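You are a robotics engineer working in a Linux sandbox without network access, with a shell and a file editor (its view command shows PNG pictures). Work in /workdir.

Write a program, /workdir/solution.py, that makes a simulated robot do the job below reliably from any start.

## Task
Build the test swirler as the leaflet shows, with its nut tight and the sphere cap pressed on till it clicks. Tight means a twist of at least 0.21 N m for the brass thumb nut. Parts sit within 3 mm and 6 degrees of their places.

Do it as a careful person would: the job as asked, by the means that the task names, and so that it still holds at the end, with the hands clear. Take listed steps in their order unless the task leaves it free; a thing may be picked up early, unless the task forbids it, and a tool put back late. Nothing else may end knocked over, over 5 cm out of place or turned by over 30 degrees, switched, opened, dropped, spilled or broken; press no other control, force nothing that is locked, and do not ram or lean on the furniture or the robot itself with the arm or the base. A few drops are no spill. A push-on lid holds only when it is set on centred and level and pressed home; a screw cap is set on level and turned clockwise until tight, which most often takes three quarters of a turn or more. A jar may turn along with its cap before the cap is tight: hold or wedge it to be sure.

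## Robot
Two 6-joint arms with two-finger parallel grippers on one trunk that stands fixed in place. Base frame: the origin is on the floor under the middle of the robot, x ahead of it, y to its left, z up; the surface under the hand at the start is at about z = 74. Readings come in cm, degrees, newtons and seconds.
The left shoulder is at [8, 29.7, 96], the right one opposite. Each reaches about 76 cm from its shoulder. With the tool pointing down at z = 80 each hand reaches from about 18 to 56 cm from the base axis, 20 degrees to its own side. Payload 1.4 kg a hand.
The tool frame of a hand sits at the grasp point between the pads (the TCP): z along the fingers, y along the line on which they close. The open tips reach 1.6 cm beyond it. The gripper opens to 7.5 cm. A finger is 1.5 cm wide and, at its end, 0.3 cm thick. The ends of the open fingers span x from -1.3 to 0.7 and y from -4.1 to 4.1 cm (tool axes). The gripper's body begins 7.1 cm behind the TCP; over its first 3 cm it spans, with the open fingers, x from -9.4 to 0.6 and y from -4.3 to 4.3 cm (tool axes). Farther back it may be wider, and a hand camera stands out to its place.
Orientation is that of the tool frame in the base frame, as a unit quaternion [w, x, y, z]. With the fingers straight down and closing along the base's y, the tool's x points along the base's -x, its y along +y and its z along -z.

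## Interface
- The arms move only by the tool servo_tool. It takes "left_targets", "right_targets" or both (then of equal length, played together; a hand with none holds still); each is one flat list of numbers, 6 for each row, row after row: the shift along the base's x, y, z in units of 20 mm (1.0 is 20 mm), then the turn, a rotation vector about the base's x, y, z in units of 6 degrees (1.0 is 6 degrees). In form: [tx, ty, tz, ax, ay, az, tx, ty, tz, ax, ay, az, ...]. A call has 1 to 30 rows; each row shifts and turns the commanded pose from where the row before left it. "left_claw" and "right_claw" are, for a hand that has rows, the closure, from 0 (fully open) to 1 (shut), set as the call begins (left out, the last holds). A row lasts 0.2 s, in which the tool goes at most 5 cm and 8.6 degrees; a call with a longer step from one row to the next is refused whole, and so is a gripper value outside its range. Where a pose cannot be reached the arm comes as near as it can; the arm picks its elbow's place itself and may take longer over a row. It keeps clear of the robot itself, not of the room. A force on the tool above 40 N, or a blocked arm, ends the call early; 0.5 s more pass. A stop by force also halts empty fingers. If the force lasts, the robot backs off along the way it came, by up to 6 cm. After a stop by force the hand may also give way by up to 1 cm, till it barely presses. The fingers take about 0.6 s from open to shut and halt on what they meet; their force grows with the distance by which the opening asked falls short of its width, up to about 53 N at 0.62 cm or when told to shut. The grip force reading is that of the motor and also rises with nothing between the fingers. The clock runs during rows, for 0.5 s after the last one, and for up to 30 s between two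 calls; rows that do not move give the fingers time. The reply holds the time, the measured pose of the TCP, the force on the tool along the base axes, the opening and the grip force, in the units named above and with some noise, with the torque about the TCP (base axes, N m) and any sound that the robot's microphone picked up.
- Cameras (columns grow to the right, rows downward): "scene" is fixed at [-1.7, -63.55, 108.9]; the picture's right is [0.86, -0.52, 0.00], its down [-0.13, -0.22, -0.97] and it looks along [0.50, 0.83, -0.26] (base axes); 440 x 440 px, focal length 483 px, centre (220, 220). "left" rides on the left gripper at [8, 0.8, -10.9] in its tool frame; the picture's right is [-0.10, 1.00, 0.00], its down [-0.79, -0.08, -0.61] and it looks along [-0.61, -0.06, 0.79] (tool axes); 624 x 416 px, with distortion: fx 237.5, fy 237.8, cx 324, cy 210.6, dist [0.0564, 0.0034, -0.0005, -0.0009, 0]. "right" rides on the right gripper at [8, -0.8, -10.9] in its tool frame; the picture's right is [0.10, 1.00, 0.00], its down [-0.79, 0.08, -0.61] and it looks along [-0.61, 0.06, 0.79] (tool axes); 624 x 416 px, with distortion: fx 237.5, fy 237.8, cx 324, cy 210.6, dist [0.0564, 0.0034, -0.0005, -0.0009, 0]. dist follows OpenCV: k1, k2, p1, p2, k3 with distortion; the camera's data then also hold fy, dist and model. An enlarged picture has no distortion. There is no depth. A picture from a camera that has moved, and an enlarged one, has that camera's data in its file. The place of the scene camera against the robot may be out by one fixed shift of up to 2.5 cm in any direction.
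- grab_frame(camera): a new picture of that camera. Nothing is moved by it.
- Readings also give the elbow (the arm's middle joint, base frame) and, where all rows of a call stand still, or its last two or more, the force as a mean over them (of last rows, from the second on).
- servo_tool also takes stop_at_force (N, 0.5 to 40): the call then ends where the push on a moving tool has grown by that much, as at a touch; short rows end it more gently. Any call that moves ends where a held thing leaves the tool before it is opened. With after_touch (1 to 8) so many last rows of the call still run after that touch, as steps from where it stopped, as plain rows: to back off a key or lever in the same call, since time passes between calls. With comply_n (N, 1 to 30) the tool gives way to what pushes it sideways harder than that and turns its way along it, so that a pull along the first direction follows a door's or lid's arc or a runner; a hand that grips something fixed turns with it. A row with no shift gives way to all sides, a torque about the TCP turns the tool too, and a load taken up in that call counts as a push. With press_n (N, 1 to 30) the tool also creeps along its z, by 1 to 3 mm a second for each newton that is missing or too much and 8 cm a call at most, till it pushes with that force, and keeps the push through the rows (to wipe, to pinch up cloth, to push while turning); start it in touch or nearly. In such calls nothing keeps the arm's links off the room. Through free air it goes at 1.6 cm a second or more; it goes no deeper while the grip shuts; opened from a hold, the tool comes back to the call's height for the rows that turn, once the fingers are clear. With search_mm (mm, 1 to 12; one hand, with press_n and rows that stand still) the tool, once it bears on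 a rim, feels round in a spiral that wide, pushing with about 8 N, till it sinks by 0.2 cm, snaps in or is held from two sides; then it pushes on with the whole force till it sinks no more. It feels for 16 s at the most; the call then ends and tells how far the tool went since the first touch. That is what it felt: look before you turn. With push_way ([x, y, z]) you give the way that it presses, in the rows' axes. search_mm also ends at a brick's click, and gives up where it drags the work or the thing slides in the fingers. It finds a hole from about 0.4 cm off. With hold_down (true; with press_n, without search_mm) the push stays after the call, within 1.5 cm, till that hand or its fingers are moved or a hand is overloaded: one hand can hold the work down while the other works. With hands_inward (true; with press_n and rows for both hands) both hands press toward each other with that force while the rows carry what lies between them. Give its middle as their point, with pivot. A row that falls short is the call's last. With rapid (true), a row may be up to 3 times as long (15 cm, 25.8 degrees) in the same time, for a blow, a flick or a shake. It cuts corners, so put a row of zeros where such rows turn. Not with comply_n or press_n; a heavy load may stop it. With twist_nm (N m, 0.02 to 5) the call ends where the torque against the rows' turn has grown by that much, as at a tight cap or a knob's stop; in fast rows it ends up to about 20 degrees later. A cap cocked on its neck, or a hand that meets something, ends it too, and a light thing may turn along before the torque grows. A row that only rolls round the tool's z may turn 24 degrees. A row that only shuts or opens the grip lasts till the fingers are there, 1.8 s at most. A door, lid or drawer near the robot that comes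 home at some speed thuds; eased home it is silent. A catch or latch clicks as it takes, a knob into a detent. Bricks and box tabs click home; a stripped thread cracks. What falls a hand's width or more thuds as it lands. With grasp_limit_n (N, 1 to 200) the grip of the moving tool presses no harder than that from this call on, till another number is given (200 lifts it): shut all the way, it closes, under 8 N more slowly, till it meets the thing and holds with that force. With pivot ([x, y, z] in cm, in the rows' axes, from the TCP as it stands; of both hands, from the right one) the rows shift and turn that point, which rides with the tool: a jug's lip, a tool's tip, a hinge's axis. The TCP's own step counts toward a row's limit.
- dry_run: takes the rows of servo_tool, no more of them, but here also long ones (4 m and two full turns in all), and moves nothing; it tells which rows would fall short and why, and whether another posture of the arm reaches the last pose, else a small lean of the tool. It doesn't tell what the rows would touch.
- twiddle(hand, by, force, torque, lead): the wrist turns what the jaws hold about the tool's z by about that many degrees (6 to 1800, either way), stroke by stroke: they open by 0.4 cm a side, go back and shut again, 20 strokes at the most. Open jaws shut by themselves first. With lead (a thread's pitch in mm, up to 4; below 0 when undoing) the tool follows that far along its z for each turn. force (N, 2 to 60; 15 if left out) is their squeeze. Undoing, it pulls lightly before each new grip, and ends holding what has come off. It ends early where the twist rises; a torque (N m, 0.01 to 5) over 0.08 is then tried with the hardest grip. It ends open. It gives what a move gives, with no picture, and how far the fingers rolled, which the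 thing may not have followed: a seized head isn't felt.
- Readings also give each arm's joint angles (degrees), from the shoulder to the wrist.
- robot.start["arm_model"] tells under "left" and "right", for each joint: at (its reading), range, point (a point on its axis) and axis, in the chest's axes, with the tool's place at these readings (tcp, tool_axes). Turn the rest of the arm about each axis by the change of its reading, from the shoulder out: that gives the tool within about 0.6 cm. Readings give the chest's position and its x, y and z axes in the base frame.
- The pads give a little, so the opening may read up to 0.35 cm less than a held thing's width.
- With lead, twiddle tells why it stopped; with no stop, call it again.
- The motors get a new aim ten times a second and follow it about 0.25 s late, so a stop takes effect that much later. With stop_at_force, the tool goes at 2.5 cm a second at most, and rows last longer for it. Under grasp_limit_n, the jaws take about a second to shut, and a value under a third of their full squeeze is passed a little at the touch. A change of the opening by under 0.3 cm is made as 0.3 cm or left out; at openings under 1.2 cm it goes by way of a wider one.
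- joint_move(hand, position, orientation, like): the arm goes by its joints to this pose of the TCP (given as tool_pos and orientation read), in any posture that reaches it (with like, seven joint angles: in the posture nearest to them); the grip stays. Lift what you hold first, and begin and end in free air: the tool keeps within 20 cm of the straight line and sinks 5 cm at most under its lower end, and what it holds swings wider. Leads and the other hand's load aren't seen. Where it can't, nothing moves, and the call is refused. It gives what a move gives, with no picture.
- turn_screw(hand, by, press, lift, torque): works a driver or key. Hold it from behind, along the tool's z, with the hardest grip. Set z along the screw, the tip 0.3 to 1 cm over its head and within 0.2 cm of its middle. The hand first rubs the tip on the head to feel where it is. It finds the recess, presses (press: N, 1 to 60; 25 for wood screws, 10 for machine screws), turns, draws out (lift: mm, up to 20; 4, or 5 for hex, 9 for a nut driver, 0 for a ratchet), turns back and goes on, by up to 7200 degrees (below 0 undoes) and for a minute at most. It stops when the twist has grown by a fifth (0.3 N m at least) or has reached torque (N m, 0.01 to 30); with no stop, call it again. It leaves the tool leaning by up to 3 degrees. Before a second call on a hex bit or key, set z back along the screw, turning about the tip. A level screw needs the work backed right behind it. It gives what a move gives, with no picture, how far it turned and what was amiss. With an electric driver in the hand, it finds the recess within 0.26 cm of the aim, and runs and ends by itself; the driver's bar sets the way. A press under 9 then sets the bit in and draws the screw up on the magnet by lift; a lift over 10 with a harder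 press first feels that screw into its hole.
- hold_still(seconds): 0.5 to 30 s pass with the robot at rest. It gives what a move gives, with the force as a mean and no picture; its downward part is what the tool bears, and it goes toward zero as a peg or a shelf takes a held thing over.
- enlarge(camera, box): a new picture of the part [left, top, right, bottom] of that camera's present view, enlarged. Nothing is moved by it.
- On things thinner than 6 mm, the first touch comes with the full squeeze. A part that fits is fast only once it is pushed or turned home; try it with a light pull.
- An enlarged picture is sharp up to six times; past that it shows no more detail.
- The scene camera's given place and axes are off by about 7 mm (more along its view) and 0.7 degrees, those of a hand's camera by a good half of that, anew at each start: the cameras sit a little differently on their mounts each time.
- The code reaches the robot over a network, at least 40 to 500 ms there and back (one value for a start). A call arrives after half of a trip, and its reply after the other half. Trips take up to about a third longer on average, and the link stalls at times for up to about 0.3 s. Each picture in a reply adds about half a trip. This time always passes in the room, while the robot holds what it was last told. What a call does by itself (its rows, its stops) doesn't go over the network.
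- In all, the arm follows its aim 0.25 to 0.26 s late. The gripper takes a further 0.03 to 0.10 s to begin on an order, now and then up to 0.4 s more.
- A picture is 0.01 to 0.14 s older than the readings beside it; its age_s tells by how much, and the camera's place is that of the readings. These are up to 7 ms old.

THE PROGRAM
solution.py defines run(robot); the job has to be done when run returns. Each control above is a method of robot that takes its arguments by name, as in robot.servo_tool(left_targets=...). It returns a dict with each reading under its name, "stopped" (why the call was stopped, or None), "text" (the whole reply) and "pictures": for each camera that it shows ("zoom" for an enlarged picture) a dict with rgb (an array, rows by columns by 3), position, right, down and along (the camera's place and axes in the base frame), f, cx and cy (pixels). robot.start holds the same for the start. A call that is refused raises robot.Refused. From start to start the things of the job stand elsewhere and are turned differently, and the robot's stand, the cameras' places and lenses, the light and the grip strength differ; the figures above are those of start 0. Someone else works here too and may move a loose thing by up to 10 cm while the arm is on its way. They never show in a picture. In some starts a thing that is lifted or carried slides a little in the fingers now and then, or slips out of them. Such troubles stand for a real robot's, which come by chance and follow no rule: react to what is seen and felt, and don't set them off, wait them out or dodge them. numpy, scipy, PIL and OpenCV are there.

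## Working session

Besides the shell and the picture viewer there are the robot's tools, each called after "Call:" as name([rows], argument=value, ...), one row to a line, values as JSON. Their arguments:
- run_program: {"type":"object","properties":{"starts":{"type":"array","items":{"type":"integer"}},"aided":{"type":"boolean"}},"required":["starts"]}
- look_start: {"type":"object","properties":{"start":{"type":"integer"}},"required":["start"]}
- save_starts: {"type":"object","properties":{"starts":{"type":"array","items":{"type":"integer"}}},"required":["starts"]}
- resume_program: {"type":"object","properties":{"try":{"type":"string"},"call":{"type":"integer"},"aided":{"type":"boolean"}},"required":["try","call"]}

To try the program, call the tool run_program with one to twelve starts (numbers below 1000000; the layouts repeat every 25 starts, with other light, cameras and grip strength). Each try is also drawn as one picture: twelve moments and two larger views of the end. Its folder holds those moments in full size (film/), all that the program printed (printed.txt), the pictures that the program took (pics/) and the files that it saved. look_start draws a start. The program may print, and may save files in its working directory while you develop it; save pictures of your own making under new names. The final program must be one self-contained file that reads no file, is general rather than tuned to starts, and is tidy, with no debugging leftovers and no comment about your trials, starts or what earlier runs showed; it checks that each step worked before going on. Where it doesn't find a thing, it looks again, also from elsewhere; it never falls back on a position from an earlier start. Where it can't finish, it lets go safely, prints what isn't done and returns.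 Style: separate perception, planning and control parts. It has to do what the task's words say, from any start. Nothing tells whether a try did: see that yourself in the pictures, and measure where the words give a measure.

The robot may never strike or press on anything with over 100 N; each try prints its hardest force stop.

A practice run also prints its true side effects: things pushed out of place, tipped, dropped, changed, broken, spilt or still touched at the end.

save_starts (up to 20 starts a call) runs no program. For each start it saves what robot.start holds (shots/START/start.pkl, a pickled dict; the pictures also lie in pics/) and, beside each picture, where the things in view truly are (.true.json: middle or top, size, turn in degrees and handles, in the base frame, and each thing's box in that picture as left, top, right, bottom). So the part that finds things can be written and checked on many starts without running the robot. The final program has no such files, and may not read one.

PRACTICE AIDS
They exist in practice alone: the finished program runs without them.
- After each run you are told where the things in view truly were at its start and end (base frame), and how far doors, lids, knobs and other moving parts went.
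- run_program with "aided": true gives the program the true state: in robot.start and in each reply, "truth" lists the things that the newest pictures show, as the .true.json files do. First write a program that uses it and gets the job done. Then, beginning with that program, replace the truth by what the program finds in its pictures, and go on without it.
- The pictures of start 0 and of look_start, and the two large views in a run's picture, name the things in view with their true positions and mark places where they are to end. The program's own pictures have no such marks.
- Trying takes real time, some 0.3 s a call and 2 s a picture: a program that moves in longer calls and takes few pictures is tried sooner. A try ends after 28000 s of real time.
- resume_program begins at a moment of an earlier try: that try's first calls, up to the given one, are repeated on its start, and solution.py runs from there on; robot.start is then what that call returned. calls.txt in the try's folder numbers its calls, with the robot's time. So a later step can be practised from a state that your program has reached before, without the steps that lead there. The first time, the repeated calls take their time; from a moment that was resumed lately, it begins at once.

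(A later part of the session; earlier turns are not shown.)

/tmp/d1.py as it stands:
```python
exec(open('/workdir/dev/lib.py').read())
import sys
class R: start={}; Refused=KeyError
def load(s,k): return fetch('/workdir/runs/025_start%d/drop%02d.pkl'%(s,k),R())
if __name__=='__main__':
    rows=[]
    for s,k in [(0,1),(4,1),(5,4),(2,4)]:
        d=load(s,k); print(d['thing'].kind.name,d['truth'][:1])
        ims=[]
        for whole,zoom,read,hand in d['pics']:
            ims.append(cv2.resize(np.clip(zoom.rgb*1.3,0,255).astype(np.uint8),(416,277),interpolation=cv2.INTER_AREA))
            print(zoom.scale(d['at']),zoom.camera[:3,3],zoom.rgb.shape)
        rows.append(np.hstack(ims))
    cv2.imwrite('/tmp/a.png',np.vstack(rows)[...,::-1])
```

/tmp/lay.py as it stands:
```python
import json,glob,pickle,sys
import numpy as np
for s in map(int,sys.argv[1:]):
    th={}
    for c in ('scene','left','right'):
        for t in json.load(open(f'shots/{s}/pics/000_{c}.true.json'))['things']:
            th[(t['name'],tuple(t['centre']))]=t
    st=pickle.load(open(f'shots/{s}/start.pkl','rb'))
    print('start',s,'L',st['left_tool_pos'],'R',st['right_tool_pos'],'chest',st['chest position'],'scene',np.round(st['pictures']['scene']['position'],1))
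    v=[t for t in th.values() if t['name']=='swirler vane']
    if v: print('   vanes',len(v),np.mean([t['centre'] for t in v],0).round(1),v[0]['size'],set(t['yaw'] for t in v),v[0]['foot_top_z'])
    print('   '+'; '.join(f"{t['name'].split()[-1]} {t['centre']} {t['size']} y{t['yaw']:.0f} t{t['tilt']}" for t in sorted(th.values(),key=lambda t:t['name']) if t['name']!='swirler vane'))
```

```bash
cd /workdir; cat src/n_job.py src/o_scout.py src/p_job.py
```

```text
# =============================================================================
# Control: taking parts and putting them down
# =============================================================================

class Handler:
    NUDGES = ((0, 0), (0, 0), (0.15, 0), (-0.15, 0), (0, 0.15), (0, -0.15))  # of each try at a seat

    def __init__(self, arms, world, planner, eyes):
        self.arms, self.world, self.planner, self.eyes = arms, world, planner, eyes

    def outline(self, arm):
        """Points of the hand and its load in the tool's frame, their margins, and the load."""
        load = self.world.carried_by(arm)
        points = np.vstack([hand_points(arm.gap)]
                           + [apply(inv(arm.pose) @ thing.pose, thing.kind.points) for thing in load])
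        return points, np.r_[HAND_MARGINS, np.zeros(len(points) - len(HAND_MARGINS))], load

    def travel(self, arm, goal):
        way = self.planner.route(arm.hand, arm.pose, goal, arm.gap, self.world.carried_by(arm))
        if way is None:
            raise Trouble('no free way for the %s arm' % arm.hand)
        if not arm.follow(way):
            raise Trouble('the %s arm was stopped on its way' % arm.hand)

    def rise(self, arm):
        """Straight up, till the hand and its load are above all that stands on the table."""
        lowest = apply(arm.pose, self.outline(arm)[0])[:, 2].min()
        goal = self.planner.lifted(arm.hand, arm.pose, arm.pose[2, 3] + AIRSPACE[2] + 1 - lowest)
        if lowest < AIRSPACE[2] and goal is not None:
            arm.glide(goal, 1.5)

    def park(self, arm):
        home = self.planner.home(arm.hand)
        if norm(difference(arm.pose, home)[:3]) > 3:
            self.travel(arm, home)

    def arm(self, hand):
        """An arm to work with; the other one gets out of its way."""
        self.park(self.arms[other_hand(hand)])
        return self.arms[hand]

    def carry(self, move):
        arm, thing = self.arm(move.transfer.hand), move.transfer.thing
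        self.take(arm, thing, move.transfer.grip)
        self.put(arm, thing, move.target)

    def put(self, arm, thing, target):
        (self.set_down if target.host is None else self.insert)(arm, thing, target)

    def reach(self, arm, thing, grip):
        """Shuts the fingers on a part; gives its pose as seen, and the tool's before they shut."""
        arm.open(grip.width + Planner.OPENING)
        self.travel(arm, raised(thing.pose @ grip.pose, Planner.APPROACH))
        seen = self.eyes.locate(arm, thing)
        if seen is None:
            raise Trouble('the %s is not where it was' % thing.kind.name, thing.host or thing)
        goal = seen @ grip.pose
        arm.glide(raised(goal, Planner.APPROACH - 0.8))
        if not arm.glide(raised(goal, 0.5), 0.5, stop_at_force=12):
            arm.glide(raised(arm.pose, Planner.APPROACH))
            raise Trouble('the fingers met something', thing.host or thing)
        arm.glide(goal, 0.4)
        arm.settle(goal, 0.12)
        before = arm.pose
        arm.shut()
        note('shut', thing.kind.name, arm.gap, grip.width, difference(goal, before)[:3], difference(goal, arm.pose))
        if abs(arm.gap + 0.12 - grip.width) > 0.3:
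            arm.open(grip.width + Planner.OPENING)
            arm.glide(raised(arm.pose, Planner.APPROACH))
            raise Trouble('the fingers missed the %s' % thing.kind.name, thing.host or thing)
        return seen, before

    def take(self, arm, thing, grip):
        seen, before = self.reach(arm, thing, grip)
        if thing.host is not None:
            again = self.eyes.locate(arm, thing)
            note('again', again is not None and to_step(inv(seen) @ again))
            seen = seen if again is None else again
        self.hold(arm, thing, seen)
        weight = sum(part.kind.weight for part in self.world.carried_by(arm))
        if weight > 2:
            arm.strain(weight)
        arm.glide(raised(before, Planner.APPROACH if weight < 5 else 2.5), 0.7)
        note('lifted', difference(before, arm.pose), arm.reply[arm.hand + '_ft_force'])

    @staticmethod
    def hold(arm, thing, seen):
        """The closing fingers have centred the thing between them."""
        thing.put(seen, arm)
        thing.local = shift(y=-apply(thing.local, thing.kind.middle)[1]) @ thing.local

    @staticmethod
    def check_hold(arm, thing):
        if arm.gap < 0.2:
            raise Trouble('the %s is not in the fingers' % thing.kind.name, thing)

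    def best_place(self, arm, thing, target):
        place = self.planner.placing(arm.hand, thing, grip_on(arm, thing), target, -0.3)[1]
        if place is None:
            raise Trouble('no place for the %s as it is held' % thing.kind.name)
        return place

    def set_down(self, arm, thing, target):
        place = self.best_place(arm, thing, target)
        goal = place @ inv(thing.local)
        self.travel(arm, raised(goal, 2.5))
        self.check_hold(arm, thing)
        arm.glide(raised(goal, 1.2), 0.5)
        arm.glide(raised(goal, -0.3), 0.3, touching=True)
        note('down', difference(goal, arm.pose), arm.reply[arm.hand + '_ft_force'])
        self.release(arm, thing, place, None)

    def insert(self, arm, thing, target):
        for nudge in self.NUDGES:
            self.check_hold(arm, thing)
            place = self.best_place(arm, thing, target)
            goal = self.line_up(arm, thing, target, place) @ shift(*nudge)
            if self.lower(arm, goal, target.travel) and (thing.kind is not CAP or self.press(arm)):
                break
            arm.glide(raised(goal, target.travel + Planner.HOVER))
        else:
            raise Trouble('the %s does not go in' % thing.kind.name)
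        self.release(arm, thing, target.host.pose @ place, target.host)
        note('seated', self.eyes.seated(arm, thing))

    def line_up(self, arm, thing, target, place):
        """Brings a part over its place; gives the tool's pose with the part home."""
        height = target.travel + Planner.HOVER
        hover = raised(target.host.pose @ place @ inv(thing.local), height + 1.5)
        self.travel(arm, self.planner.peering(arm.hand, hover, arm.gap, thing, target.host))
        host = self.eyes.standing(arm, target.host, self.eyes.close_up(arm, target.host, 1))
        if host is None:
            raise Trouble('the %s is not where it was' % target.host.kind.name, target.host)
        if norm(difference(arm.pose, hover)[:2]) > 2:
            self.travel(arm, raised(host @ place @ inv(thing.local), height))
        self.check_hold(arm, thing)
        return host @ place @ inv(self.eyes.held(arm, thing))

    def lower(self, arm, goal, travel):
        """Lowers a part into the mouth of its seat and on; False if it is held up."""
        arm.glide(raised(goal, travel + 1.3))
        arm.glide(raised(goal, travel + 0.45), 0.4)
        arm.settle(raised(goal, travel + 0.45))
        note('mouth', difference(raised(goal, travel + 0.45), arm.pose))
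        inside = raised(goal, max(travel - 1.5, -0.3))
        arm.glide(inside, 0.25, stop_at_force=12, touching=True)
        note('in', difference(inside, arm.pose), arm.reply[arm.hand + '_ft_force'])
        if difference(inside, arm.pose)[2] > 0.75:
            return False
        if travel > 1.2:
            arm.glide(raised(goal, -0.3), 0.5, stop_at_force=12, touching=True)
            note('home', difference(goal, arm.pose), arm.reply[arm.hand + '_ft_force'])
        return difference(goal, arm.pose)[2] < 0.45

    @staticmethod
    def press(arm):
        """Presses ever harder until a snap is heard."""
        arm.heard = ''
        for force in range(6, 27, 3):
            if not arm.strain(-force) or 'snap' in arm.heard:
                break
        note('pressed', force, arm.heard, arm.reply[arm.hand + '_ft_force'])
        arm.strain(0)
        return 'snap' in arm.heard

    def release(self, arm, thing, place, host):
        if arm.lift:
            arm.strain(0)
        arm.open(arm.gap + Planner.LETTING_GO + 0.2)
        thing.put(place, host)
        arm.glide(raised(arm.pose, Planner.APPROACH))


class Spanner:
    """Screws the nut down with the left hand, stroke by stroke."""

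    GRIP = Grip(shift(z=0.7) @ POINTING_DOWN @ shift(z=-PAD), 2.95, 0)
    NEEDED, AIMED_AT = 0.22, 0.32  # N m beyond the friction of free turning
    BEARING = 0.08  # N m at which the nut has met the collar
    LONGEST = 1.6 * 360 * (THREAD_TOP - NUT_HOME) / PITCH

    def __init__(self, handler):
        self.handler = handler
        self.twists = []  # (degrees turned, N m read)

    @property
    def turned(self):
        return self.twists[-1][0] if self.twists else 0

    def gains(self):
        """Each twist so far beyond the friction of free turning, as the mean of two readings."""
        angles, twists = np.array([(0, 0)] + self.twists).T
        free = twists[angles < self.turned - 240]
        return angles[1:], (twists[1:] + twists[:-1]) / 2 - np.clip(np.median(free) if len(free) else 1, 0, 0.15)

    def ended(self):
        """The twist is there, or it has stopped growing as the fingers slip."""
        angles, gains = self.gains()
        slack = np.r_[0, angles[gains < self.AIMED_AT / 2]][-1]
        return bool(self.twists) and (gains[-1] > self.AIMED_AT or self.turned - slack > 110
                                      or self.turned > self.LONGEST)

    def tighten(self, nut):
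        handler, arm = self.handler, self.handler.arm('left')
        stack = [nut.host] + handler.world.carried_by(nut.host)
        gap = self.GRIP.width + Planner.LETTING_GO + 0.3
        span = handler.planner.stroke(arm.hand, nut.pose @ self.GRIP.pose, gap, stack)
        if span is None or span[0] - span[1] < 50:
            raise Trouble('there is no room to turn the nut')
        first, last = span
        seen, _ = handler.reach(arm, nut, self.GRIP._replace(pose=turn(z=first) @ self.GRIP.pose))
        axis = shift(*seen[:3, 3]) @ turn(z=heading(seen[:3, 0]))

        def tool(angle):
            return axis @ shift(z=-min(PITCH * self.turned / 360, THREAD_TOP - NUT_HOME)) @ turn(z=angle) @ self.GRIP.pose

        while True:
            self.stroke(arm, tool, first, last)
            arm.strain(0)
            arm.open(gap)
            if self.ended():
                break
            arm.follow([tool(angle) for angle in np.linspace(last, first, 2 + (first - last) // 8)[1:]])
            arm.settle(tool(first), 0.12)
            arm.shut()
        arm.glide(raised(arm.pose, Planner.APPROACH))
        nut.local = raised(nut.local, NUT_HOME - nut.local[2, 3])
        note('seated', handler.eyes.seated(arm, nut), self.turned, self.gains()[1][-8:])
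        if self.gains()[1][-10:].max() < self.NEEDED:
            raise Trouble('the nut does not get tight')

    def stroke(self, arm, tool, angle, last):
        """One clockwise stroke; once the nut bears, in short steps that press the plate down against spinning."""
        while angle > last and not self.ended():
            bearing = bool(self.twists) and self.gains()[1][-1] > self.BEARING
            step = min(12 if bearing else 48, angle - last)
            way = [tool(a) for a in np.linspace(angle, angle - step, 2 + (step - 1) // 8)[1:]]
            if not arm.follow(way, rest=3, lift=-9 if bearing else -3, touching=True):
                raise Trouble('the hand was stopped at the nut')
            angle -= step
            self.twists.append((self.turned + step, arm.twist))
            note('twist', self.turned, arm.twist, arm.reply[arm.hand + '_ft_force'], arm.heard)


# =============================================================================
# Control: looking round for the things
# =============================================================================

class Scout:
    LOOKOUTS = {'left': ((34, 8), (34, 34), (60, 36), (60, 10)),
                'right': ((34, -8), (58, -6), (56, -30), (34, -32))}

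    def __init__(self, handler):
        self.handler, self.world = handler, handler.world
        self.planner, self.eyes = handler.planner, handler.eyes

    def viewpoints(self, arm, target):
        tools = self.planner.viewpoints(arm.hand, np.array(target, float), *self.handler.outline(arm))
        if len(tools) == 0:
            raise Trouble('the %s camera cannot be brought to bear' % arm.hand)
        return tools

    def face(self, arm, target, among):
        """Brings the camera to one of the nearest viewpoints of a target."""
        tools = self.viewpoints(arm, target)[:among]
        self.handler.travel(arm, min(tools, key=lambda T: norm(difference(arm.pose, T) / [1, 1, 1, 6, 6, 6])))

    def look_round(self):
        views = []
        for arm in self.handler.arms.values():
            self.handler.rise(arm)
        for hand, spots in self.LOOKOUTS.items():
            arm = self.handler.arm(hand)
            for spot in spots:
                self.face(arm, (*spot, TABLE), 40)
                views.append(self.eyes.view(arm))
        return views

    def explore(self):
        """Calibrates the arms, finds the kit, and maps what stands round it."""
        for hand in HANDS:
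            arm = self.handler.arm(hand)
            for gap, doubt in ((5.5, [0.5] * 3 + [0.7] * 3), (2.8, [0.15] * 3 + [0.5] * 3)):
                arm.open(gap)
                if not any(self.eyes.fingers(arm, doubt) for _ in range(3)):
                    raise Trouble('the %s camera does not show the fingers' % hand)
            arm.open(FULL_GAP)
        for _ in range(4):
            views = self.look_round()
            if self.find_plate(views) and all(self.calibrate(hand, views) for hand in HANDS):
                break
        else:
            raise Trouble('the back plate is not to be seen')
        self.find_missing(views, self.world.plate.middle)
        self.world.surroundings = self.eyes.survey(views).surroundings(self.world.things)

    def find_plate(self, views):
        plate, arm = self.world.plate, self.handler.arm('left')
        for _, place in self.eyes.survey(views).candidates(PLATE)[:3]:
            plate.put(place)
            self.face(arm, plate.middle, 30)
            if self.eyes.sight_plate(arm, rough=True, anew=True):
                return True
        plate.lose()
        return False

    def calibrate(self, hand, views):
        """Sights the plate from many postures; adds the whole views from there to the given ones."""
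        arm, misses = self.handler.arm(hand), 0
        tools = self.viewpoints(arm, self.world.plate.pose[:3, 3])
        for count, tool in enumerate(self.planner.varied(hand, tools, 7)):
            self.handler.travel(arm, tool)
            misses += not self.eyes.sight_plate(arm, rough=count < 3)
            views.append(self.eyes.view(arm))
        return misses <= 2

    def find_missing(self, views, near):
        """Searches the views, and then new ones, for all that is missing; likelier near a point."""
        for attempt in range(4):
            if attempt or not views:
                views += self.look_round()
            survey = self.eyes.survey(views[-8:] if attempt else views)
            for thing in self.world.things:
                if thing.missing:
                    self.find(thing, survey, near)
            missing = [thing.kind.name for thing in self.world.things if thing.missing]
            if not missing:
                return
        raise Trouble('not to be found: ' + ', '.join(missing))

    def find(self, thing, survey, near):
        candidates = survey.candidates(thing.kind)
        note('candidates', thing.kind.name, [(round(float(s), 2), T[:2, 3].round().tolist()) for s, T in candidates])
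        candidates.sort(key=lambda found: norm(found[1][:2, 3] - near[:2]) / 60 - found[0])
        for place in [place for _, place in candidates if self.world.unclaimed(place[:3, 3])][:3]:
            hand = 'left' if place[1, 3] > -3 else 'right'
            busy = self.world.carried_by(self.handler.arms[hand])
            arm = self.handler.arm(other_hand(hand) if busy else hand)
            thing.put(place)
            self.face(arm, thing.middle, 10)
            if self.eyes.identify(arm, thing):
                return
            thing.lose()


# =============================================================================
# The job
# =============================================================================

class Job:
    PATIENCE = 12  # troubles that are worked round before giving up

    def __init__(self, robot):
        start = robot.start
        chains = {hand: Chain(start['arm_model'][hand], np.array(start['chest position'])) for hand in HANDS}
        mounts = {hand: inv(pose_read(start, hand)) @ camera_read(start['pictures'][hand]) for hand in HANDS}
        calibration = Calibration(chains, mounts)
        self.world = World()
        self.arms = {hand: Arm(robot, hand, calibration) for hand in HANDS}
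        planner = Planner(self.world, calibration)
        self.strategy = Strategy(self.world, planner)
        self.handler = Handler(self.arms, self.world, planner, Eyes(self.world, calibration))
        self.scout = Scout(self.handler)
        self.explored = self.tight = False
        self.last_seen = np.zeros(3)

    def steps_left(self):
        """The leaflet's steps that are not done, in their order: a name and the part that it is about."""
        steps = [('%s put on' % kind.name, kind) for kind in ORDER if self.strategy.loose(kind)]
        if not self.tight:
            steps.insert(len(steps) - len(self.strategy.loose(CAP)), ('nut tightened', None))
        return steps

    def in_hand(self):
        return [thing for thing in self.world.things if isinstance(thing.host, Arm)]

    def advance(self):
        """Does the one thing that is due."""
        kind = self.steps_left()[0][1]
        if not self.explored:
            self.scout.explore()
            self.explored = True
        elif any(thing.missing for thing in self.world.things):
            self.scout.find_missing([], self.last_seen)
        elif self.in_hand():
            self.put_away(self.in_hand()[0])
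        elif kind is None:
            move = self.strategy.settle_plate()
            if move:
                self.handler.carry(move)
            else:
                Spanner(self.handler).tighten(self.world.all(NUT)[0])
                self.tight = True
        else:
            move = self.strategy.next_move(kind)
            if move is None:
                raise Trouble('no grip takes the %s to its place' % kind.name)
            self.handler.carry(move)

    def put_away(self, thing):
        arm = self.handler.arm(thing.host.hand)
        target = self.strategy.put_away(arm, thing)
        if target is None:
            raise Trouble('there is nowhere to leave the %s' % thing.kind.name)
        self.handler.put(arm, thing, target)

    def take_stock(self, trouble):
        """Brings the beliefs in line with what went wrong."""
        lost = [trouble.lost] if trouble.lost and not isinstance(trouble.lost.host, Arm) else []
        for thing in self.in_hand():
            thing.host.follow([], rest=4)
            if thing.host.gap < 0.2:
                lost.append(thing)
        for thing in lost:
            self.last_seen = thing.middle
            thing.lose()

    def work(self):
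        for _ in range(self.PATIENCE):
            try:
                while self.steps_left():
                    self.advance()
                return
            except Trouble as trouble:
                print('Trouble:', trouble)
                self.take_stock(trouble)

    def withdraw(self):
        """Leaves what the hands hold and takes them clear."""
        for thing in self.in_hand():
            with suppress(Trouble):
                self.put_away(thing)
        for arm in self.arms.values():
            with suppress(Trouble):
                self.handler.park(arm)


def run(robot):
    job = Job(robot)
    job.work()
    job.withdraw()
    left = [name for name, _ in job.steps_left()]
    print('Not done: ' + ', '.join(left) if left else 'The swirler is built.')
```

```bash
cd /workdir; cat dev/build.sh dev/tail.py dev/brief.sh; cat /tmp/sub.py; ls dev runs bak /tmp/*.py
```

```text
#!/bin/bash
# build.sh            dev solution;  build.sh RUN N  resume from state;  build.sh final
cd /workdir
cat src/[a-z]_*.py dev/tail.py > dev/lib.py
if [ "$1" = final ]; then cat src/[a-z]_*.py | grep -vE '^\s*(note|shown)\(' > solution.py
elif [ -n "$1" ]; then (cat dev/lib.py; echo "RESUME=('/workdir/runs/$1',$2)") > solution.py
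else (cat dev/lib.py; echo "RESUME=None") > solution.py; fi
python3 -c "import ast;ast.parse(open('solution.py').read())"


# ---- development harness ----
import pickle, os, time, traceback, sys
np.set_printoptions(precision=2, suppress=True, linewidth=170)
SPY = None
def fmt(x): return '['+' '.join('%.2f'%v for v in np.ravel(x))+']' if isinstance(x,np.ndarray) else '%.2f'%x if isinstance(x,float) else str(x)
def note(*a):
    if SPY is None: return
    with open('notes.txt','a') as f: print(SPY.n,*map(fmt,a),file=f)
def drawn(pic,shape,T,covers=None,gain=1.3,im=None,col=(0,255,0)):
    if im is None: im=np.clip(pic.rgb*gain,0,255).astype(np.uint8)
    eye=pic.camera[:3,3]; s=placed(T,shape.edges(apply(inv(T),eye),6/pic.scale(T[:3,3])))
    if covers is not None: s=s[~covers.hides(eye,s[:,:3])]
    for u,v in pic.pixels(s[:,:3]):
        if abs(u)<5000 and abs(v)<5000: cv2.circle(im,(int(u*16),int(v*16)),10,col,-1,cv2.LINE_AA,4)
    return im
def shown(picture,f,name,*a):
    if SPY is None: return
    note('  fit',name,f.support,f.count,*a)
    os.makedirs('fits',exist_ok=True)
    im=drawn(picture,f.shape,f.pose,f.covers); cv2.putText(im,'%d %s %.2f'%(SPY.n,name,f.support),(4,400),0,.6,(255,255,0),2)
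    cv2.imwrite('fits/%04d_%s.jpg'%(SPY.n,name.split()[-1]),im[...,::-1])
class Spy:
    def __init__(s,robot,n=0): s.r=robot; s.start=robot.start; s.Refused=robot.Refused; s.log=[]; s.n=n; s.clock=0; s.truth=robot.start.get('truth')
    def __getattr__(s,name):
        def f(**kw):
            r=getattr(s.r,name)(**kw); s.n+=1; s.clock=r.get('clock',s.clock); s.truth=r.get('truth',s.truth)
            s.log.append((s.n,name,kw,{a:b for a,b in r.items() if a!='pictures'}))
            if r.get('heard'): note('HEARD',r['heard'])
            return r
        return f
FIXED={k.name:k for k in (PLATE,RACK,*ORDER)}; FIXED['nowhere']=Thing.NOWHERE
_S={}
def lazy_surroundings(t,h):
    k=hash(h.tobytes())
    if k not in _S: _S[k]=Surroundings(t,h.astype(float))
    return _S[k]
class Saver(pickle.Pickler):
    def persistent_id(s,o):
        if isinstance(o,Spy): return 'robot'
        if isinstance(o,(Kind,np.ndarray)):
            for k,v in FIXED.items():
                if o is v: return k
    def reducer_override(s,o):
        if isinstance(o,Surroundings): return lazy_surroundings,(o.table,o.heights.astype(np.uint8))
        if isinstance(o,Picture): o.__dict__.pop('slopes',None)
        return NotImplemented
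class Loader(pickle.Unpickler):
    robot=None
    def persistent_load(s,k): return s.robot if k=='robot' else FIXED[k]
    def find_class(s,m,n): return globals()[n] if n in globals() and not m.startswith(('numpy','scipy','builtins','collections','copyreg')) else super().find_class(m,n)
def keep(o,fn):
    me=sys.modules.get(Job.__module__)
    if me is None or getattr(me,'Job',None) is not Job:
        import types; me=sys.modules[Job.__module__]=types.ModuleType(Job.__module__); me.__dict__.update(globals())
    with open(fn,'wb') as f: Saver(f).dump(o)
def fetch(fn,robot=None):
    with open(fn,'rb') as f:
        l=Loader(f); l.robot=robot; return l.load()
def revive(folder,n,robot=None):
    if robot is None:
        robot=Spy(type('R',(),dict(start={},Refused=KeyError))())
    robot.start=fetch(folder+'/start.pkl'); robot.n=n
    return fetch('%s/s%d.pkl'%(folder,n),robot)
def spied(cls,name,before=None):
    plain=getattr(cls,name)
    def f(self,*a,**k):
        before(self,*a,**k); return plain(self,*a,**k)
    setattr(cls,name,f)
def _advance(job):
    if SPY is None: return
    note('## clock',SPY.clock,'cpu',time.process_time(),job.steps_left()[0][0]); keep(job,'s%d.pkl'%SPY.n)
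def _carry(h,m):
    t=m.transfer
    note('==',t.thing.kind.name,t.thing.middle,t.hand,'cost',t.cost,'w',t.grip.width,'lean',lean(t.thing.pose@t.grip.pose@POINTING_DOWN),lean(t.grip.pose@POINTING_DOWN),'to',m.target.host.kind.name if m.target.host else to_step(m.target.places[0]))
def _survey(e,views):
    if SPY is not None: keep(views,'views%d.pkl'%SPY.n)
spied(Job,'advance',_advance); spied(Handler,'carry',_carry); spied(Eyes,'survey',_survey)
spied(Job,'take_stock',lambda j,t:note('!! TROUBLE',t))
DEPTH=[0]
def eyed(name):
    plain=getattr(Eyes,name)
    def f(self,*a,**k):
        if SPY is not None and not DEPTH[0]:
            os.makedirs('eyes',exist_ok=True); keep((self,a,k),'eyes/%04d_%s.pkl'%(SPY.n,name))
        DEPTH[0]+=1
        try: return plain(self,*a,**k)
        finally: DEPTH[0]-=1
    setattr(Eyes,name,f)
for _n in ('fingers','sight_plate','standing','identify','locate','held','seated'): eyed(_n)
class Replay:
    Refused=KeyError
    def __init__(s,folder,n=0):
        import glob
        s.start=fetch(folder+'/start.pkl'); s.n=n; s.log={l[0]:l for l in pickle.load(open(folder+'/log.pkl','rb'))}
        files=sorted((f for f in glob.glob(folder+'/pics/*.png') if '/000_' not in f),key=lambda f:int(f.split('/')[-1].split('_')[0]))
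        calls=[k for k,l in s.log.items() if l[1] in ('enlarge','grab_frame')]
        s.files=dict(zip(calls,files[-len(calls):]))
    def data(s,n):
        import json
        f=s.files[n]; d=json.load(open(f[:-3]+'json')); d['rgb']=cv2.imread(f)[...,::-1].copy(); return d
    def __getattr__(s,name):
        def f(**kw):
            s.n+=1; _,was,kw0,r=s.log[s.n]; assert was==name,(s.n,was,name)
            if s.n in s.files: r=dict(r,pictures={'zoom' if name=='enlarge' else kw['camera']:s.data(s.n)})
            return r
        return f
_R={}
def look(fn):
    """eyes, args, kwargs of a saved measurement, with a robot that replays its pictures"""
    folder=os.path.dirname(os.path.dirname(fn))
    if folder not in _R: _R[folder]=Replay(folder)
    _R[folder].n=int(os.path.basename(fn)[:4]); return fetch(fn,_R[folder])
plain_run=run
def run(robot):
    global SPY
    SPY=Spy(robot)
    try:
        if RESUME:
            job=revive(*RESUME,SPY); Job.__new__=lambda c,*a:job if a else object.__new__(c); Job.__init__=lambda *a:None
        keep(SPY.start,'start.pkl')
        plain_run(SPY)
    except Exception: note(traceback.format_exc()); traceback.print_exc()
    note('## end',SPY.clock,'cpu',time.process_time())
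    pickle.dump(SPY.log,open('log.pkl','wb'))
#!/bin/bash
# one line per move
for d in "$@"; do echo "=== $d"; python3 - $d <<'PY'
import sys,re
out=[];tw=[]
for l in open(sys.argv[1]+'/notes.txt'):
    p=l.split()
    if len(p)<2 or not p[0].isdigit(): out.append('\n'+l.rstrip()); continue
    v=lambda i=0:[float(x) for x in re.findall(r'\[([^\]]*)\]',l)[i].replace(',',' ').split()]
    if p[1]=='==':
        m=re.match(r'\d+ == (.*?) \[(\S+) (\S+) \S+\] (\w)\w+ cost (\S+) w (\S+) lean (\S+) (\S+) to (.*)',l)
        to=m[9] if m[9][0]!='[' else '(%.0f,%.0f,%.0f)'%tuple(v(1)[i] for i in (0,1,5))
        out.append('\n%s %s(%.0f,%.0f)%s c%.1f w%.1f l%.0f/%.0f >%s'%(p[0],m[1].split()[-1],float(m[2]),float(m[3]),m[4],float(m[5]),float(m[6]),float(m[7]),float(m[8]),to.split()[-1]))
    elif p[1]=='in': out.append(' in%.1f'%v()[2])
    elif p[1]=='home': out.append(' h%.1f'%v()[2])
    elif p[1]=='seated': out.append(' s'+('None' if p[2]=='None' else '(%.2f %.2f %.2f %.0f)'%(*v()[:3],max(map(abs,v()[3:]))))+(' turned %s gain %.2f'%(p[8],max(v(1))) if len(p)>9 else ''))
    elif p[1] in('!!','STOP','HEARD','pressed','*'): out.append(' {'+l.strip()[:110]+'}')
    elif p[1]=='##' and p[2]=='end': out.append('\n'+l.strip())
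    elif p[1]=='fit' and p[2]=='held':
        s=v()
        if max(map(abs,s[:3]))>.25 or abs(s[4])>3.5: out.append(' slid(%.2f %.2f %.0f)'%(s[0],s[2],s[4]))
print(''.join(out))
PY
done
def sub(f,*pairs):
    s=open('/workdir/src/'+f).read()
    for a,b in zip(pairs[::2],pairs[1::2]):
        assert s.count(a)==1,(f,a,s.count(a)); s=s.replace(a,b)
    open('/workdir/src/'+f,'w').write(s)
def between(f,a,b,new):
    s=open('/workdir/src/'+f).read(); i=s.index(a); j=s.index(b,i) if b else len(s)
    open('/workdir/src/'+f,'w').write(s[:i]+new+s[j:])
/tmp/col.py
/tmp/d1.py
/tmp/d2.py
/tmp/e.py
/tmp/e1.py
/tmp/e2.py
/tmp/e3.py
/tmp/e4.py
/tmp/f1.py
/tmp/f2.py
/tmp/g1.py
/tmp/g2.py
/tmp/h1.py
/tmp/h2.py
/tmp/h3.py
/tmp/h4.py
/tmp/h5.py
/tmp/h6.py
/tmp/lay.py
/tmp/lib_022.py
/tmp/m1.py
/tmp/m2.py
/tmp/m3.py
/tmp/r.py
/tmp/r2.py
/tmp/regen.py
/tmp/sub.py
/tmp/sv.py
/tmp/t0.py
/tmp/t1.py
/tmp/t2.py
/tmp/t3.py
/tmp/t4.py
/tmp/t5.py
/tmp/t6.py
/tmp/t7.py
/tmp/tau.py
/tmp/v1.py

bak:
sol_024.py
sol_pre025.py
src_024
src_025
src_1645

dev:
__pycache__
base.py
base2.py
brief.sh
build.sh
calib.pkl
e1.py
exp.py
exp2.py
lib.py
mont.py
peek.py
tail.py
vis.py
vis0.py

runs:
008_start10
008_start8
016_start8
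017_start8
018_start8
019_start8
020_start8
021_start8
022_start0
022_start1
022_start7
022_start9
023_start9
024_start0
024_start1
024_start10
024_start11
024_start2
024_start3
024_start33
024_start4
024_start5
024_start6
024_start7
024_start9
025_start0
025_start10
025_start11
025_start2
025_start3
025_start4
025_start5
025_start6
025_start8
025_start9
```

```bash
cd /workdir; for i in 0 1 2 3 4 5 6 7 9 10 11 33; do echo "== $i"; grep -E "TROUBLE|STOP|Traceback|## end" runs/024_start$i/notes.txt | cut -c1-150 | head -8; tail -1 runs/024_start$i/printed.txt | cut -c1-200; done; cat /tmp/d2.py; cat dev/exp2.py; python3 /tmp/lay.py 0 1 2 3 4 5 6 7 8 9 10 11
```

```text
== 0
353 !! TROUBLE the vane is not in the fingers
356 !! TROUBLE the vane is not in the fingers
453 !! TROUBLE the collar is not where it was
489 !! TROUBLE no free way for the right arm
489 !! TROUBLE no free way for the right arm
489 !! TROUBLE no free way for the right arm
489 !! TROUBLE no free way for the right arm
489 !! TROUBLE no free way for the right arm
Not done: collar put on, nut put on, nut tightened, sphere cap put on
== 1
273 STOP stopped in row 6 (left hand): the held thing left the tool; the commanded pose is now the measured one
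273 !! TROUBLE the left arm was stopped on its way
351 !! TROUBLE not to be found: vane
431 !! TROUBLE not to be found: vane
519 !! TROUBLE not to be found: vane
592 !! TROUBLE not to be found: vane
671 !! TROUBLE not to be found: vane
748 !! TROUBLE not to be found: vane
Not done: vane put on, shroud put on, neck plug put on, collar put on, nut put on, nut tightened, sphere cap put on
== 2
99 !! TROUBLE the hub is not where it was
354 !! TROUBLE the back plate is not where it was
355 !! TROUBLE the left camera cannot be brought to bear
356 !! TROUBLE the left camera cannot be brought to bear
357 !! TROUBLE the left camera cannot be brought to bear
358 !! TROUBLE the left camera cannot be brought to bear
359 !! TROUBLE the left camera cannot be brought to bear
360 !! TROUBLE the left camera cannot be brought to bear
Not done: shroud put on, neck plug put on, collar put on, nut put on, nut tightened, sphere cap put on
== 3
677 ## end 1359.50 cpu 125.47
The swirler is built.
== 4
150 STOP stopped in row 8 (left hand): the held thing left the tool; the commanded pose is now the measured one
150 !! TROUBLE the left arm was stopped on its way
227 STOP stopped in row 5 (left hand): the held thing left the tool; the commanded pose is now the measured one
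227 !! TROUBLE the left arm was stopped on its way
309 !! TROUBLE not to be found: vane
387 !! TROUBLE not to be found: vane
538 !! TROUBLE the vane does not go in
575 !! TROUBLE the vane is not where it was
Not done: vane put on, shroud put on, neck plug put on, collar put on, nut put on, nut tightened, sphere cap put on
== 5
279 !! TROUBLE the vane is not in the fingers
282 !! TROUBLE the vane is not in the fingers
285 !! TROUBLE the vane is not in the fingers
288 !! TROUBLE the vane is not in the fingers
291 !! TROUBLE the vane is not in the fingers
294 !! TROUBLE the vane is not in the fingers
297 !! TROUBLE the vane is not in the fingers
300 !! TROUBLE the vane is not in the fingers
Not done: vane put on, shroud put on, neck plug put on, collar put on, nut put on, nut tightened, sphere cap put on
== 6
85 !! TROUBLE no free way for the left arm
326 !! TROUBLE the vane does not go in
484 !! TROUBLE the vane does not go in
505 STOP stopped in row 11 (left hand): the force on the tool changed by as much as was asked; the commanded pose now lies on the row's line, as far a
516 STOP stopped in row 10 (left hand): the force on the tool changed by as much as was asked; the commanded pose now lies on the row's line, as far a
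546 !! TROUBLE the vane does not go in
599 STOP stopped in row 10 (left hand): the force on the tool changed by as much as was asked; the commanded pose now lies on the row's line, as far a
611 !! TROUBLE the vane does not go in
Not done: neck plug put on, collar put on, nut put on, nut tightened, sphere cap put on
== 7
110 !! TROUBLE the back plate is not in the fingers
114 !! TROUBLE the back plate is not in the fingers
118 !! TROUBLE the back plate is not in the fingers
122 !! TROUBLE the back plate is not in the fingers
126 !! TROUBLE the back plate is not in the fingers
130 !! TROUBLE the back plate is not in the fingers
134 !! TROUBLE the back plate is not in the fingers
138 !! TROUBLE the back plate is not in the fingers
Not done: hub put on, vane put on, shroud put on, neck plug put on, collar put on, nut put on, nut tightened, sphere cap put on
== 9
131 STOP stopped in row 10 (left hand): the force on the tool changed by as much as was asked; the commanded pose now lies on the row's line, as far a
564 STOP stopped in row 8 (left hand): the force on the tool changed by as much as was asked; the commanded pose now lies on the row's line, as far al
573 STOP stopped in row 8 (left hand): the force on the tool changed by as much as was asked; the commanded pose now lies on the row's line, as far al
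580 STOP stopped in row 8 (left hand): the force on the tool changed by as much as was asked; the commanded pose now lies on the row's line, as far al
766 ## end 1418.00 cpu 149.10
The swirler is built.
== 10
411 !! TROUBLE the vane does not go in
536 !! TROUBLE the back plate is not where it was
537 !! TROUBLE the left camera cannot be brought to bear
836 !! TROUBLE the sphere cap does not go in
908 !! TROUBLE the sphere cap does not go in
976 !! TROUBLE the sphere cap does not go in
1055 !! TROUBLE the sphere cap does not go in
1133 !! TROUBLE the sphere cap does not go in
The swirler is built.
== 11
454 !! TROUBLE the collar is not where it was
703 ## end 1421.20 cpu 147.85
The swirler is built.
== 33
434 STOP stopped in row 7 (left hand): the held thing left the tool; the commanded pose is now the measured one
434 !! TROUBLE the left arm was stopped on its way
506 !! TROUBLE not to be found: neck plug
578 !! TROUBLE not to be found: neck plug
650 !! TROUBLE not to be found: neck plug
722 !! TROUBLE not to be found: neck plug
794 !! TROUBLE not to be found: neck plug
866 !! TROUBLE not to be found: neck plug
Not done: neck plug put on, collar put on, nut put on, nut tightened, sphere cap put on
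exec(open('/tmp/d1.py').read().split("if __name__")[0])
exec(open('/workdir/src/i_search.py').read())
import glob
F=lambda a:turn(x=a)
FIX={}
def case(s,k,show=False):
    d=load(s,k); W=d['job'].world; th=d['thing']; 
    for t,tr in [(t,tr) for t in W.all(VANE) if t.host is None and not t.missing for tr in [0]]:
        if (s,tuple(t.middle.round(1))) in FIX: t.put(FIX[s,tuple(t.middle.round(1))])
    spot=np.r_[d['at'][:2],TABLE+1.5]; t0=time.time()
    known=Group([(t.kind.shape,t.pose) for t in W.things if norm(t.middle-spot)<30])
    cl=[Clues(z,View(w,h,r,[]),known,spot) for w,z,r,h in d['pics']]; t1=time.time()
    S=Search(th.kind,cl,W); S.score,T=S.near(spot); mid=apply(T,th.kind.middle)+(np.array([t for t in d['all'] if 'plate' in t['name']][0]['centre'])-W.plate.middle if any('plate' in t['name'] for t in d['all']) else 0)
    word=th.kind.name.split()[-1]; tr=min((t for t in d['all'] if word in t['name']),key=lambda t:norm(mid-t['centre']),default=None)
    print(s,k,word,'score %.2f'%S.score,mid,'lean %.0f'%lean(T),'| err %.2f'%norm(mid-tr['centre']),tr['tilt'],'mine' if d['truth'] and tr['centre']==d['truth'][0]['centre'] else ('other',d['truth'] and d['truth'][0]['centre'],'%.0f'%norm((spot-d['truth'][0]['centre'])[:2]) if d['truth'] else ''),'t %.1f %.1f'%(t1-t0,time.time()-t1),flush=True)
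    if th.kind is VANE and d['truth']: FIX[s,tuple(d['truth'][0]['centre'])]=T
    ims=[]
    for c in cl:
        im=np.clip(c.picture.rgb*1.3,0,255).astype(np.uint8); im[c.edges]=(255,0,255); ims.append(cv2.resize(drawn(c.picture,th.kind.shape,T,im=im),(416,277),interpolation=cv2.INTER_AREA))
    return np.hstack(ims)
if __name__=='__main__':
    cases=eval(sys.argv[1]); cases=[(s,k) for s in cases for k in range(len(glob.glob('/workdir/runs/025_start%d/drop*.pkl'%s)))] if isinstance(cases[0],int) else cases
    rows=[case(*c) for c in cases]
    if len(rows)<6: cv2.imwrite('/tmp/a.png',np.vstack(rows)[...,::-1])

START=int(os.getcwd().split('start')[-1]) if 'start' in os.getcwd() else 0
RNG=np.random.default_rng(START)
def feel(arm,mm,force,goal,tag):
    t0=SPY.clock; before=difference(goal,arm.pose)
    r=arm.call('servo_tool',**{arm.hand+'_targets':[0]*18},press_n=force,search_mm=mm,push_way=[0,0,-1])
    arm.touching=False
    note('* FEEL',tag,'before',before[:3],'after',difference(goal,arm.pose),'t',SPY.clock-t0,'|',r['stopped'],'|',r['text'].split('chest axes')[1].split('\n',1)[-1].replace('\n',' '))
def lower_off(self,arm,goal,travel):
    kind=self.world.carried_by(arm)[0].kind; a=RNG.uniform(0,360); size=RNG.uniform(.28,.5)
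    first=not getattr(self,'again',False); self.again=True
    if not first: return plain_lower(self,arm,goal,travel)
    off=shift(*(turn(z=a)[:3,0]*size))@goal
    arm.glide(raised(off,travel+1.3)); arm.glide(raised(off,travel+.45),.4); arm.settle(raised(off,travel+.45))
    inside=raised(off,max(travel-1.5,-.3))
    arm.glide(raised(off,travel-.5),.25,touching=True)
    feel(arm,6,6 if kind is not CAP else 8,goal,'%s off %.2f travel %.1f'%(kind.name,size,travel))
    if difference(goal,arm.pose)[2]>travel-.2: return False
    here=arm.pose; low=raised(here,goal[2,3]-here[2,3]-.3)
    if kind in (SHROUD,PLUG): low=raised(off if kind is SHROUD else goal,-.3)
    arm.glide(low,.5,stop_at_force=12,touching=True); note('home',difference(goal,arm.pose))
    if kind in (SHROUD,PLUG): feel(arm,5,6,goal,kind.name+' at home')
    return difference(goal,arm.pose)[2]<.45
plain_lower=Handler.lower
def exp_feel(job):
    Handler.lower=lower_off
    spied(Handler,'insert',lambda h,*a:setattr(h,'again',False))
    job.work()
def from_truth(t,kind):
    return shift(*t['centre'])@turn(z=t['yaw'])@turn(**{'x' if kind is VANE else 'y':t['tilt']})@shift(z=-kind.height/2)
def exp_drop(job):
    h,S,W=job.handler,job.strategy,job.world; fallen=[]
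    plain_loose=S.loose; Strategy.loose=lambda s,k:[t for t in plain_loose(k) if t not in fallen]
    count=0
    for step in range(40):
      try:
        if not job.explored or any(t.missing for t in W.things) or job.in_hand(): job.advance(); continue
        kinds=[k for k in ORDER if S.loose(k)]
        if not kinds: break
        kind=kinds[0]; m=S.next_move(kind)
        if m is None: fallen+=S.loose(kind); continue
        th=m.transfer.thing
        if m.target.host is not W.plate or (kind is HUB and START%2) or (kind is VANE and RNG.uniform()<.4): h.carry(m); continue
        arm=h.arm(m.transfer.hand); h.take(arm,th,m.transfer.grip); origin=th.middle
        place=h.best_place(arm,th,m.target); hover=raised(W.plate.pose@place@inv(th.local),m.target.travel+3)
        if h.planner.joint_room(arm.hand,hover)<1: hover=raised(hover,-1.5)
        way=h.planner.route(arm.hand,arm.pose,hover,arm.gap,[th])
        k=RNG.integers(1,len(way)+1); arm.follow(way[:k],rest=0); at=th.middle; th.lose()
        arm.follow(way[k:k+2],gap=arm.gap+.8,rest=5,lift=0); arm.heard=''
        h.rise(arm); arm.open(FULL_GAP); target=np.r_[at[:2],TABLE+1.5]
        tools=job.scout.viewpoints(arm,target); d=unit((tools@h.eyes.calibration.mount(arm.hand))[:,:3,3]-target); ch=[0]
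        while len(ch)<4: ch.append(np.argmax(norm(d[:,None]-d[ch],axis=2).min(1)))
        pics=[]; known=None
        for T in tools[ch]:
            h.travel(arm,T); whole=arm.picture(); known=known or SPY.truth
            ring_=target+np.array([[11,0,0],[-11,0,0],[0,11,0],[0,-11,0]])
            pics.append((whole,arm.picture(ring_),arm.read,arm.hand))
        SPY.grab_frame(camera='scene'); truth={(t['name'],*t['centre']):t for t in known+SPY.truth}.values()
        word={'neck plug':'plug','sphere cap':'cap'}.get(kind.name,kind.name)
        others=[t.middle for t in W.all(kind) if not t.missing]+[np.zeros(3)]
        mine=[t for t in truth if word in t['name'] and norm(np.array(others)-t['centre'],axis=1).min()>.6]
        mine.sort(key=lambda t:norm(at-t['centre']))
        note('* DROP',kind.name,'from',origin,'at',at,'->',[(t['centre'],t['yaw'],t['tilt']) for t in mine])
        keep(dict(job=job,thing=th,at=at,pics=pics,truth=mine,all=list(truth)),'drop%02d.pkl'%count); count+=1
        th.put(from_truth(mine[0],kind) if mine else shift(x=-500)); fallen.append(th)
      except Trouble as t:
        job.take_stock(t)
def plain_run(robot):
    job=Job(robot)
    (exp_feel if START in (3,9,10,11) else exp_drop)(job)
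    job.withdraw()
start 0 L [29.69, 25.86, 96.0] R [27.18, -2.3, 95.89] chest [-0.01, 0.01, 95.97] scene [ -1.7 -63.6 108.9]
   vanes 9 [44.6 36.1 76.5] [3.6, 0.5, 4.2] {-112.0} [74.4, 78.6]
   nut [31.2, 6.3, 74.7] [3.0, 3.0, 1.5] y-164 t0; collar [49.4, -26.6, 74.4] [2.2, 2.2, 0.8] y89 t0; plug [34.0, -13.4, 75.1] [5.2, 5.2, 2.3] y98 t0; cap [37.8, -0.4, 75.0] [2.0, 2.0, 3.2] y42 t87; plate [44.6, 13.3, 80.8] [14.0, 14.0, 13.6] y-177 t0; hub [61.7, 17.5, 76.7] [4.4, 4.4, 5.4] y96 t0; shroud [49.9, -5.6, 76.0] [13.7, 13.7, 4.0] y76 t0
start 1 L [30.34, 44.63, 95.88] R [31.6, -34.87, 95.34] chest [-0.01, 0.01, 96.0] scene [ -4.9 -44.1 155.1]
   vanes 9 [51.5 47.1 76.5] [3.6, 0.5, 4.2] {-75.0} [74.4, 78.6]
   nut [62.5, 20.5, 74.7] [3.0, 3.0, 1.5] y170 t0; collar [37.6, 11.0, 74.4] [2.2, 2.2, 0.8] y160 t0; plug [31.0, 2.3, 75.1] [5.2, 5.2, 2.3] y79 t0; cap [38.8, 1.0, 75.0] [2.0, 2.0, 3.2] y38 t87; plate [49.8, 22.4, 80.8] [14.0, 14.0, 13.6] y-99 t0; hub [31.1, 14.7, 76.7] [4.4, 4.4, 5.4] y67 t0; shroud [55.1, 1.0, 76.0] [13.7, 13.7, 4.0] y-138 t0
start 2 L [33.56, 39.65, 95.99] R [27.23, -2.08, 95.92] chest [-0.01, 0.01, 96.03] scene [ 15.4  -5.4 170.6]
   vanes 9 [38.5 35.8 76.5] [3.6, 0.5, 4.2] {-108.0} [74.4, 78.6]
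   nut [31.1, -7.2, 74.7] [3.0, 3.0, 1.5] y-8 t0; collar [28.5, 1.7, 74.4] [2.2, 2.2, 0.8] y149 t0; plug [30.2, 11.0, 75.1] [5.2, 5.2, 2.3] y114 t0; cap [39.7, -17.3, 75.0] [2.0, 2.0, 3.2] y171 t87; plate [45.4, 12.8, 80.8] [14.0, 14.0, 13.6] y-75 t0; hub [60.9, 34.1, 76.7] [4.4, 4.4, 5.4] y101 t0; shroud [54.5, -10.1, 76.0] [13.7, 13.7, 4.0] y24 t0
start 3 L [28.7, 27.08, 95.99] R [27.12, -2.54, 95.96] chest [0.0, -0.01, 96.01] scene [   6.1 -124.4  166.5]
   vanes 9 [48.2 35.1 76.5] [3.6, 0.5, 4.2] {-117.0} [74.4, 78.6]
   nut [35.9, -20.7, 74.7] [3.0, 3.0, 1.5] y-1 t0; collar [62.1, -2.6, 74.4] [2.2, 2.2, 0.8] y129 t0; plug [34.4, 10.8, 75.1] [5.2, 5.2, 2.3] y79 t0; cap [35.6, -5.0, 75.0] [2.0, 2.0, 3.2] y-29 t87; plate [56.0, 13.5, 80.8] [14.0, 14.0, 13.6] y110 t0; hub [32.4, 23.7, 76.7] [4.4, 4.4, 5.4] y-63 t0; shroud [47.8, -7.7, 76.0] [13.7, 13.7, 4.0] y-178 t0
start 4 L [31.84, 28.07, 96.01] R [27.25, -2.88, 95.93] chest [-0.02, -0.0, 95.99] scene [ 20.  -58.6 142.8]
   vanes 9 [53.2 35.1 76.5] [3.6, 0.5, 4.2] {-108.0} [74.4, 78.6]
   nut [35.8, 21.4, 74.7] [3.0, 3.0, 1.5] y154 t0; collar [28.7, 16.5, 74.4] [2.2, 2.2, 0.8] y-171 t0; plug [33.8, 3.6, 75.1] [5.2, 5.2, 2.3] y-165 t0; cap [35.2, -25.0, 75.0] [2.0, 2.0, 3.2] y97 t87; plate [51.2, 10.0, 80.8] [14.0, 14.0, 13.6] y-155 t0; hub [34.4, 39.3, 76.7] [4.4, 4.4, 5.4] y6 t0; shroud [49.4, -16.1, 76.0] [13.7, 13.7, 4.0] y52 t0
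start 5 L [31.72, 23.41, 95.99] R [27.22, -0.97, 95.95] chest [-0.0, -0.01, 96.01] scene [ 43.7 -55.6 139.9]
   vanes 9 [50.5 31.6 76.5] [3.6, 0.5, 4.2] {-91.0} [74.4, 78.6]
   nut [44.7, -15.8, 74.7] [3.0, 3.0, 1.5] y92 t0; collar [46.0, 2.0, 74.4] [2.2, 2.2, 0.8] y-101 t0; plug [37.8, -7.8, 75.1] [5.2, 5.2, 2.3] y139 t0; cap [41.5, 2.5, 75.0] [2.0, 2.0, 3.2] y-123 t87; plate [58.6, 9.3, 80.8] [14.0, 14.0, 13.6] y-174 t0; hub [39.5, 12.3, 76.7] [4.4, 4.4, 5.4] y-174 t0; shroud [59.1, -8.5, 76.0] [13.7, 13.7, 4.0] y-78 t0
start 6 L [27.7, 18.71, 101.19] R [27.18, -2.84, 98.36] chest [0.02, -0.03, 95.99] scene [ 33.2 -53.1 145.3]
   vanes 9 [51.6 32.2 76.5] [3.6, 0.5, 4.2] {-91.0} [74.4, 78.6]
   nut [32.6, -20.0, 74.7] [3.0, 3.0, 1.5] y100 t0; collar [38.2, 12.9, 74.4] [2.2, 2.2, 0.8] y92 t0; plug [43.1, -19.7, 75.1] [5.2, 5.2, 2.3] y-134 t0; cap [57.0, -19.6, 75.0] [2.0, 2.0, 3.2] y47 t87; plate [53.9, 12.3, 80.8] [14.0, 14.0, 13.6] y152 t0; hub [36.5, 37.3, 76.7] [4.4, 4.4, 5.4] y-69 t0; shroud [48.0, -7.2, 76.0] [13.7, 13.7, 4.0] y-92 t0
start 7 L [32.79, 21.78, 95.93] R [26.57, -6.34, 95.97] chest [0.0, 0.01, 96.0] scene [ 29.5 -52.5 149.1]
   vanes 9 [44.4 24.5 76.5] [3.6, 0.5, 4.2] {-97.0} [74.4, 78.6]
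   nut [40.5, -24.0, 74.7] [3.0, 3.0, 1.5] y31 t0; collar [36.8, -2.3, 74.4] [2.2, 2.2, 0.8] y139 t0; plug [70.3, 23.8, 75.1] [5.2, 5.2, 2.3] y-174 t0; cap [46.4, -25.2, 75.0] [2.0, 2.0, 3.2] y-175 t87; plate [48.4, 5.0, 80.8] [14.0, 14.0, 13.6] y-78 t0; hub [64.9, 36.5, 76.7] [4.4, 4.4, 5.4] y45 t0; shroud [48.3, -12.9, 76.0] [13.7, 13.7, 4.0] y6 t0
start 8 L [31.02, 24.23, 95.94] R [27.13, -2.42, 96.01] chest [-0.01, -0.01, 95.99] scene [  9.3 -91.2 150.6]
   vanes 9 [52.1 27.5 76.5] [3.6, 0.5, 4.2] {-95.0} [74.4, 78.6]
   nut [31.1, 7.1, 74.7] [3.0, 3.0, 1.5] y-154 t0; collar [53.3, -9.5, 74.4] [2.2, 2.2, 0.8] y34 t0; plug [32.6, 17.8, 75.1] [5.2, 5.2, 2.3] y135 t0; cap [37.2, 2.4, 75.0] [2.0, 2.0, 3.2] y76 t87; plate [49.9, 7.2, 80.8] [14.0, 14.0, 13.6] y87 t0; hub [37.9, 31.3, 76.7] [4.4, 4.4, 5.4] y37 t0; shroud [39.3, -15.8, 76.0] [13.7, 13.7, 4.0] y36 t0
start 9 L [30.24, 25.25, 95.98] R [27.06, -3.89, 99.99] chest [0.01, -0.01, 96.01] scene [ 14.3 -81.2 169.5]
   vanes 9 [54.9 28.4 76.5] [3.6, 0.5, 4.2] {-104.0} [74.4, 78.6]
   nut [47.8, -11.1, 74.7] [3.0, 3.0, 1.5] y-103 t0; collar [41.4, -8.0, 74.4] [2.2, 2.2, 0.8] y-151 t0; plug [37.9, 8.6, 75.1] [5.2, 5.2, 2.3] y-127 t0; cap [39.4, -20.1, 75.0] [2.0, 2.0, 3.2] y-55 t87; plate [62.5, 8.6, 80.8] [14.0, 14.0, 13.6] y-2 t0; hub [50.2, 12.2, 76.7] [4.4, 4.4, 5.4] y122 t0; shroud [54.5, -22.9, 76.0] [13.7, 13.7, 4.0] y-97 t0
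start 10 L [27.49, 28.47, 95.96] R [27.2, -1.17, 95.89] chest [-0.01, 0.0, 96.01] scene [ 25.5   5.2 176. ]
   vanes 9 [53.7 31.3 76.5] [3.6, 0.5, 4.2] {-88.0} [74.4, 78.6]
   nut [41.3, 5.1, 74.7] [3.0, 3.0, 1.5] y64 t0; collar [34.5, -3.5, 74.4] [2.2, 2.2, 0.8] y68 t0; plug [34.5, 13.5, 75.1] [5.2, 5.2, 2.3] y5 t0; cap [45.8, 12.0, 75.0] [2.0, 2.0, 3.2] y100 t87; plate [60.7, 12.6, 80.8] [14.0, 14.0, 13.6] y-9 t0; hub [38.7, 26.2, 76.7] [4.4, 4.4, 5.4] y-31 t0; shroud [52.7, -5.9, 76.0] [13.7, 13.7, 4.0] y3 t0
start 11 L [28.67, 27.19, 98.52] R [27.06, 2.84, 95.8] chest [0.0, 0.01, 95.99] scene [ 32.6  35.4 169. ]
   vanes 9 [46.4 31.8 76.5] [3.6, 0.5, 4.2] {-89.0} [74.4, 78.6]
   nut [30.8, 19.6, 74.7] [3.0, 3.0, 1.5] y-147 t0; collar [28.9, -3.1, 74.4] [2.2, 2.2, 0.8] y71 t0; plug [31.0, 3.0, 75.1] [5.2, 5.2, 2.3] y-15 t0; cap [41.4, 14.8, 75.0] [2.0, 2.0, 3.2] y-175 t87; plate [53.2, 13.6, 80.8] [14.0, 14.0, 13.6] y-100 t0; hub [31.6, 39.3, 76.7] [4.4, 4.4, 5.4] y-33 t0; shroud [47.6, -7.3, 76.0] [13.7, 13.7, 4.0] y-127 t0
```

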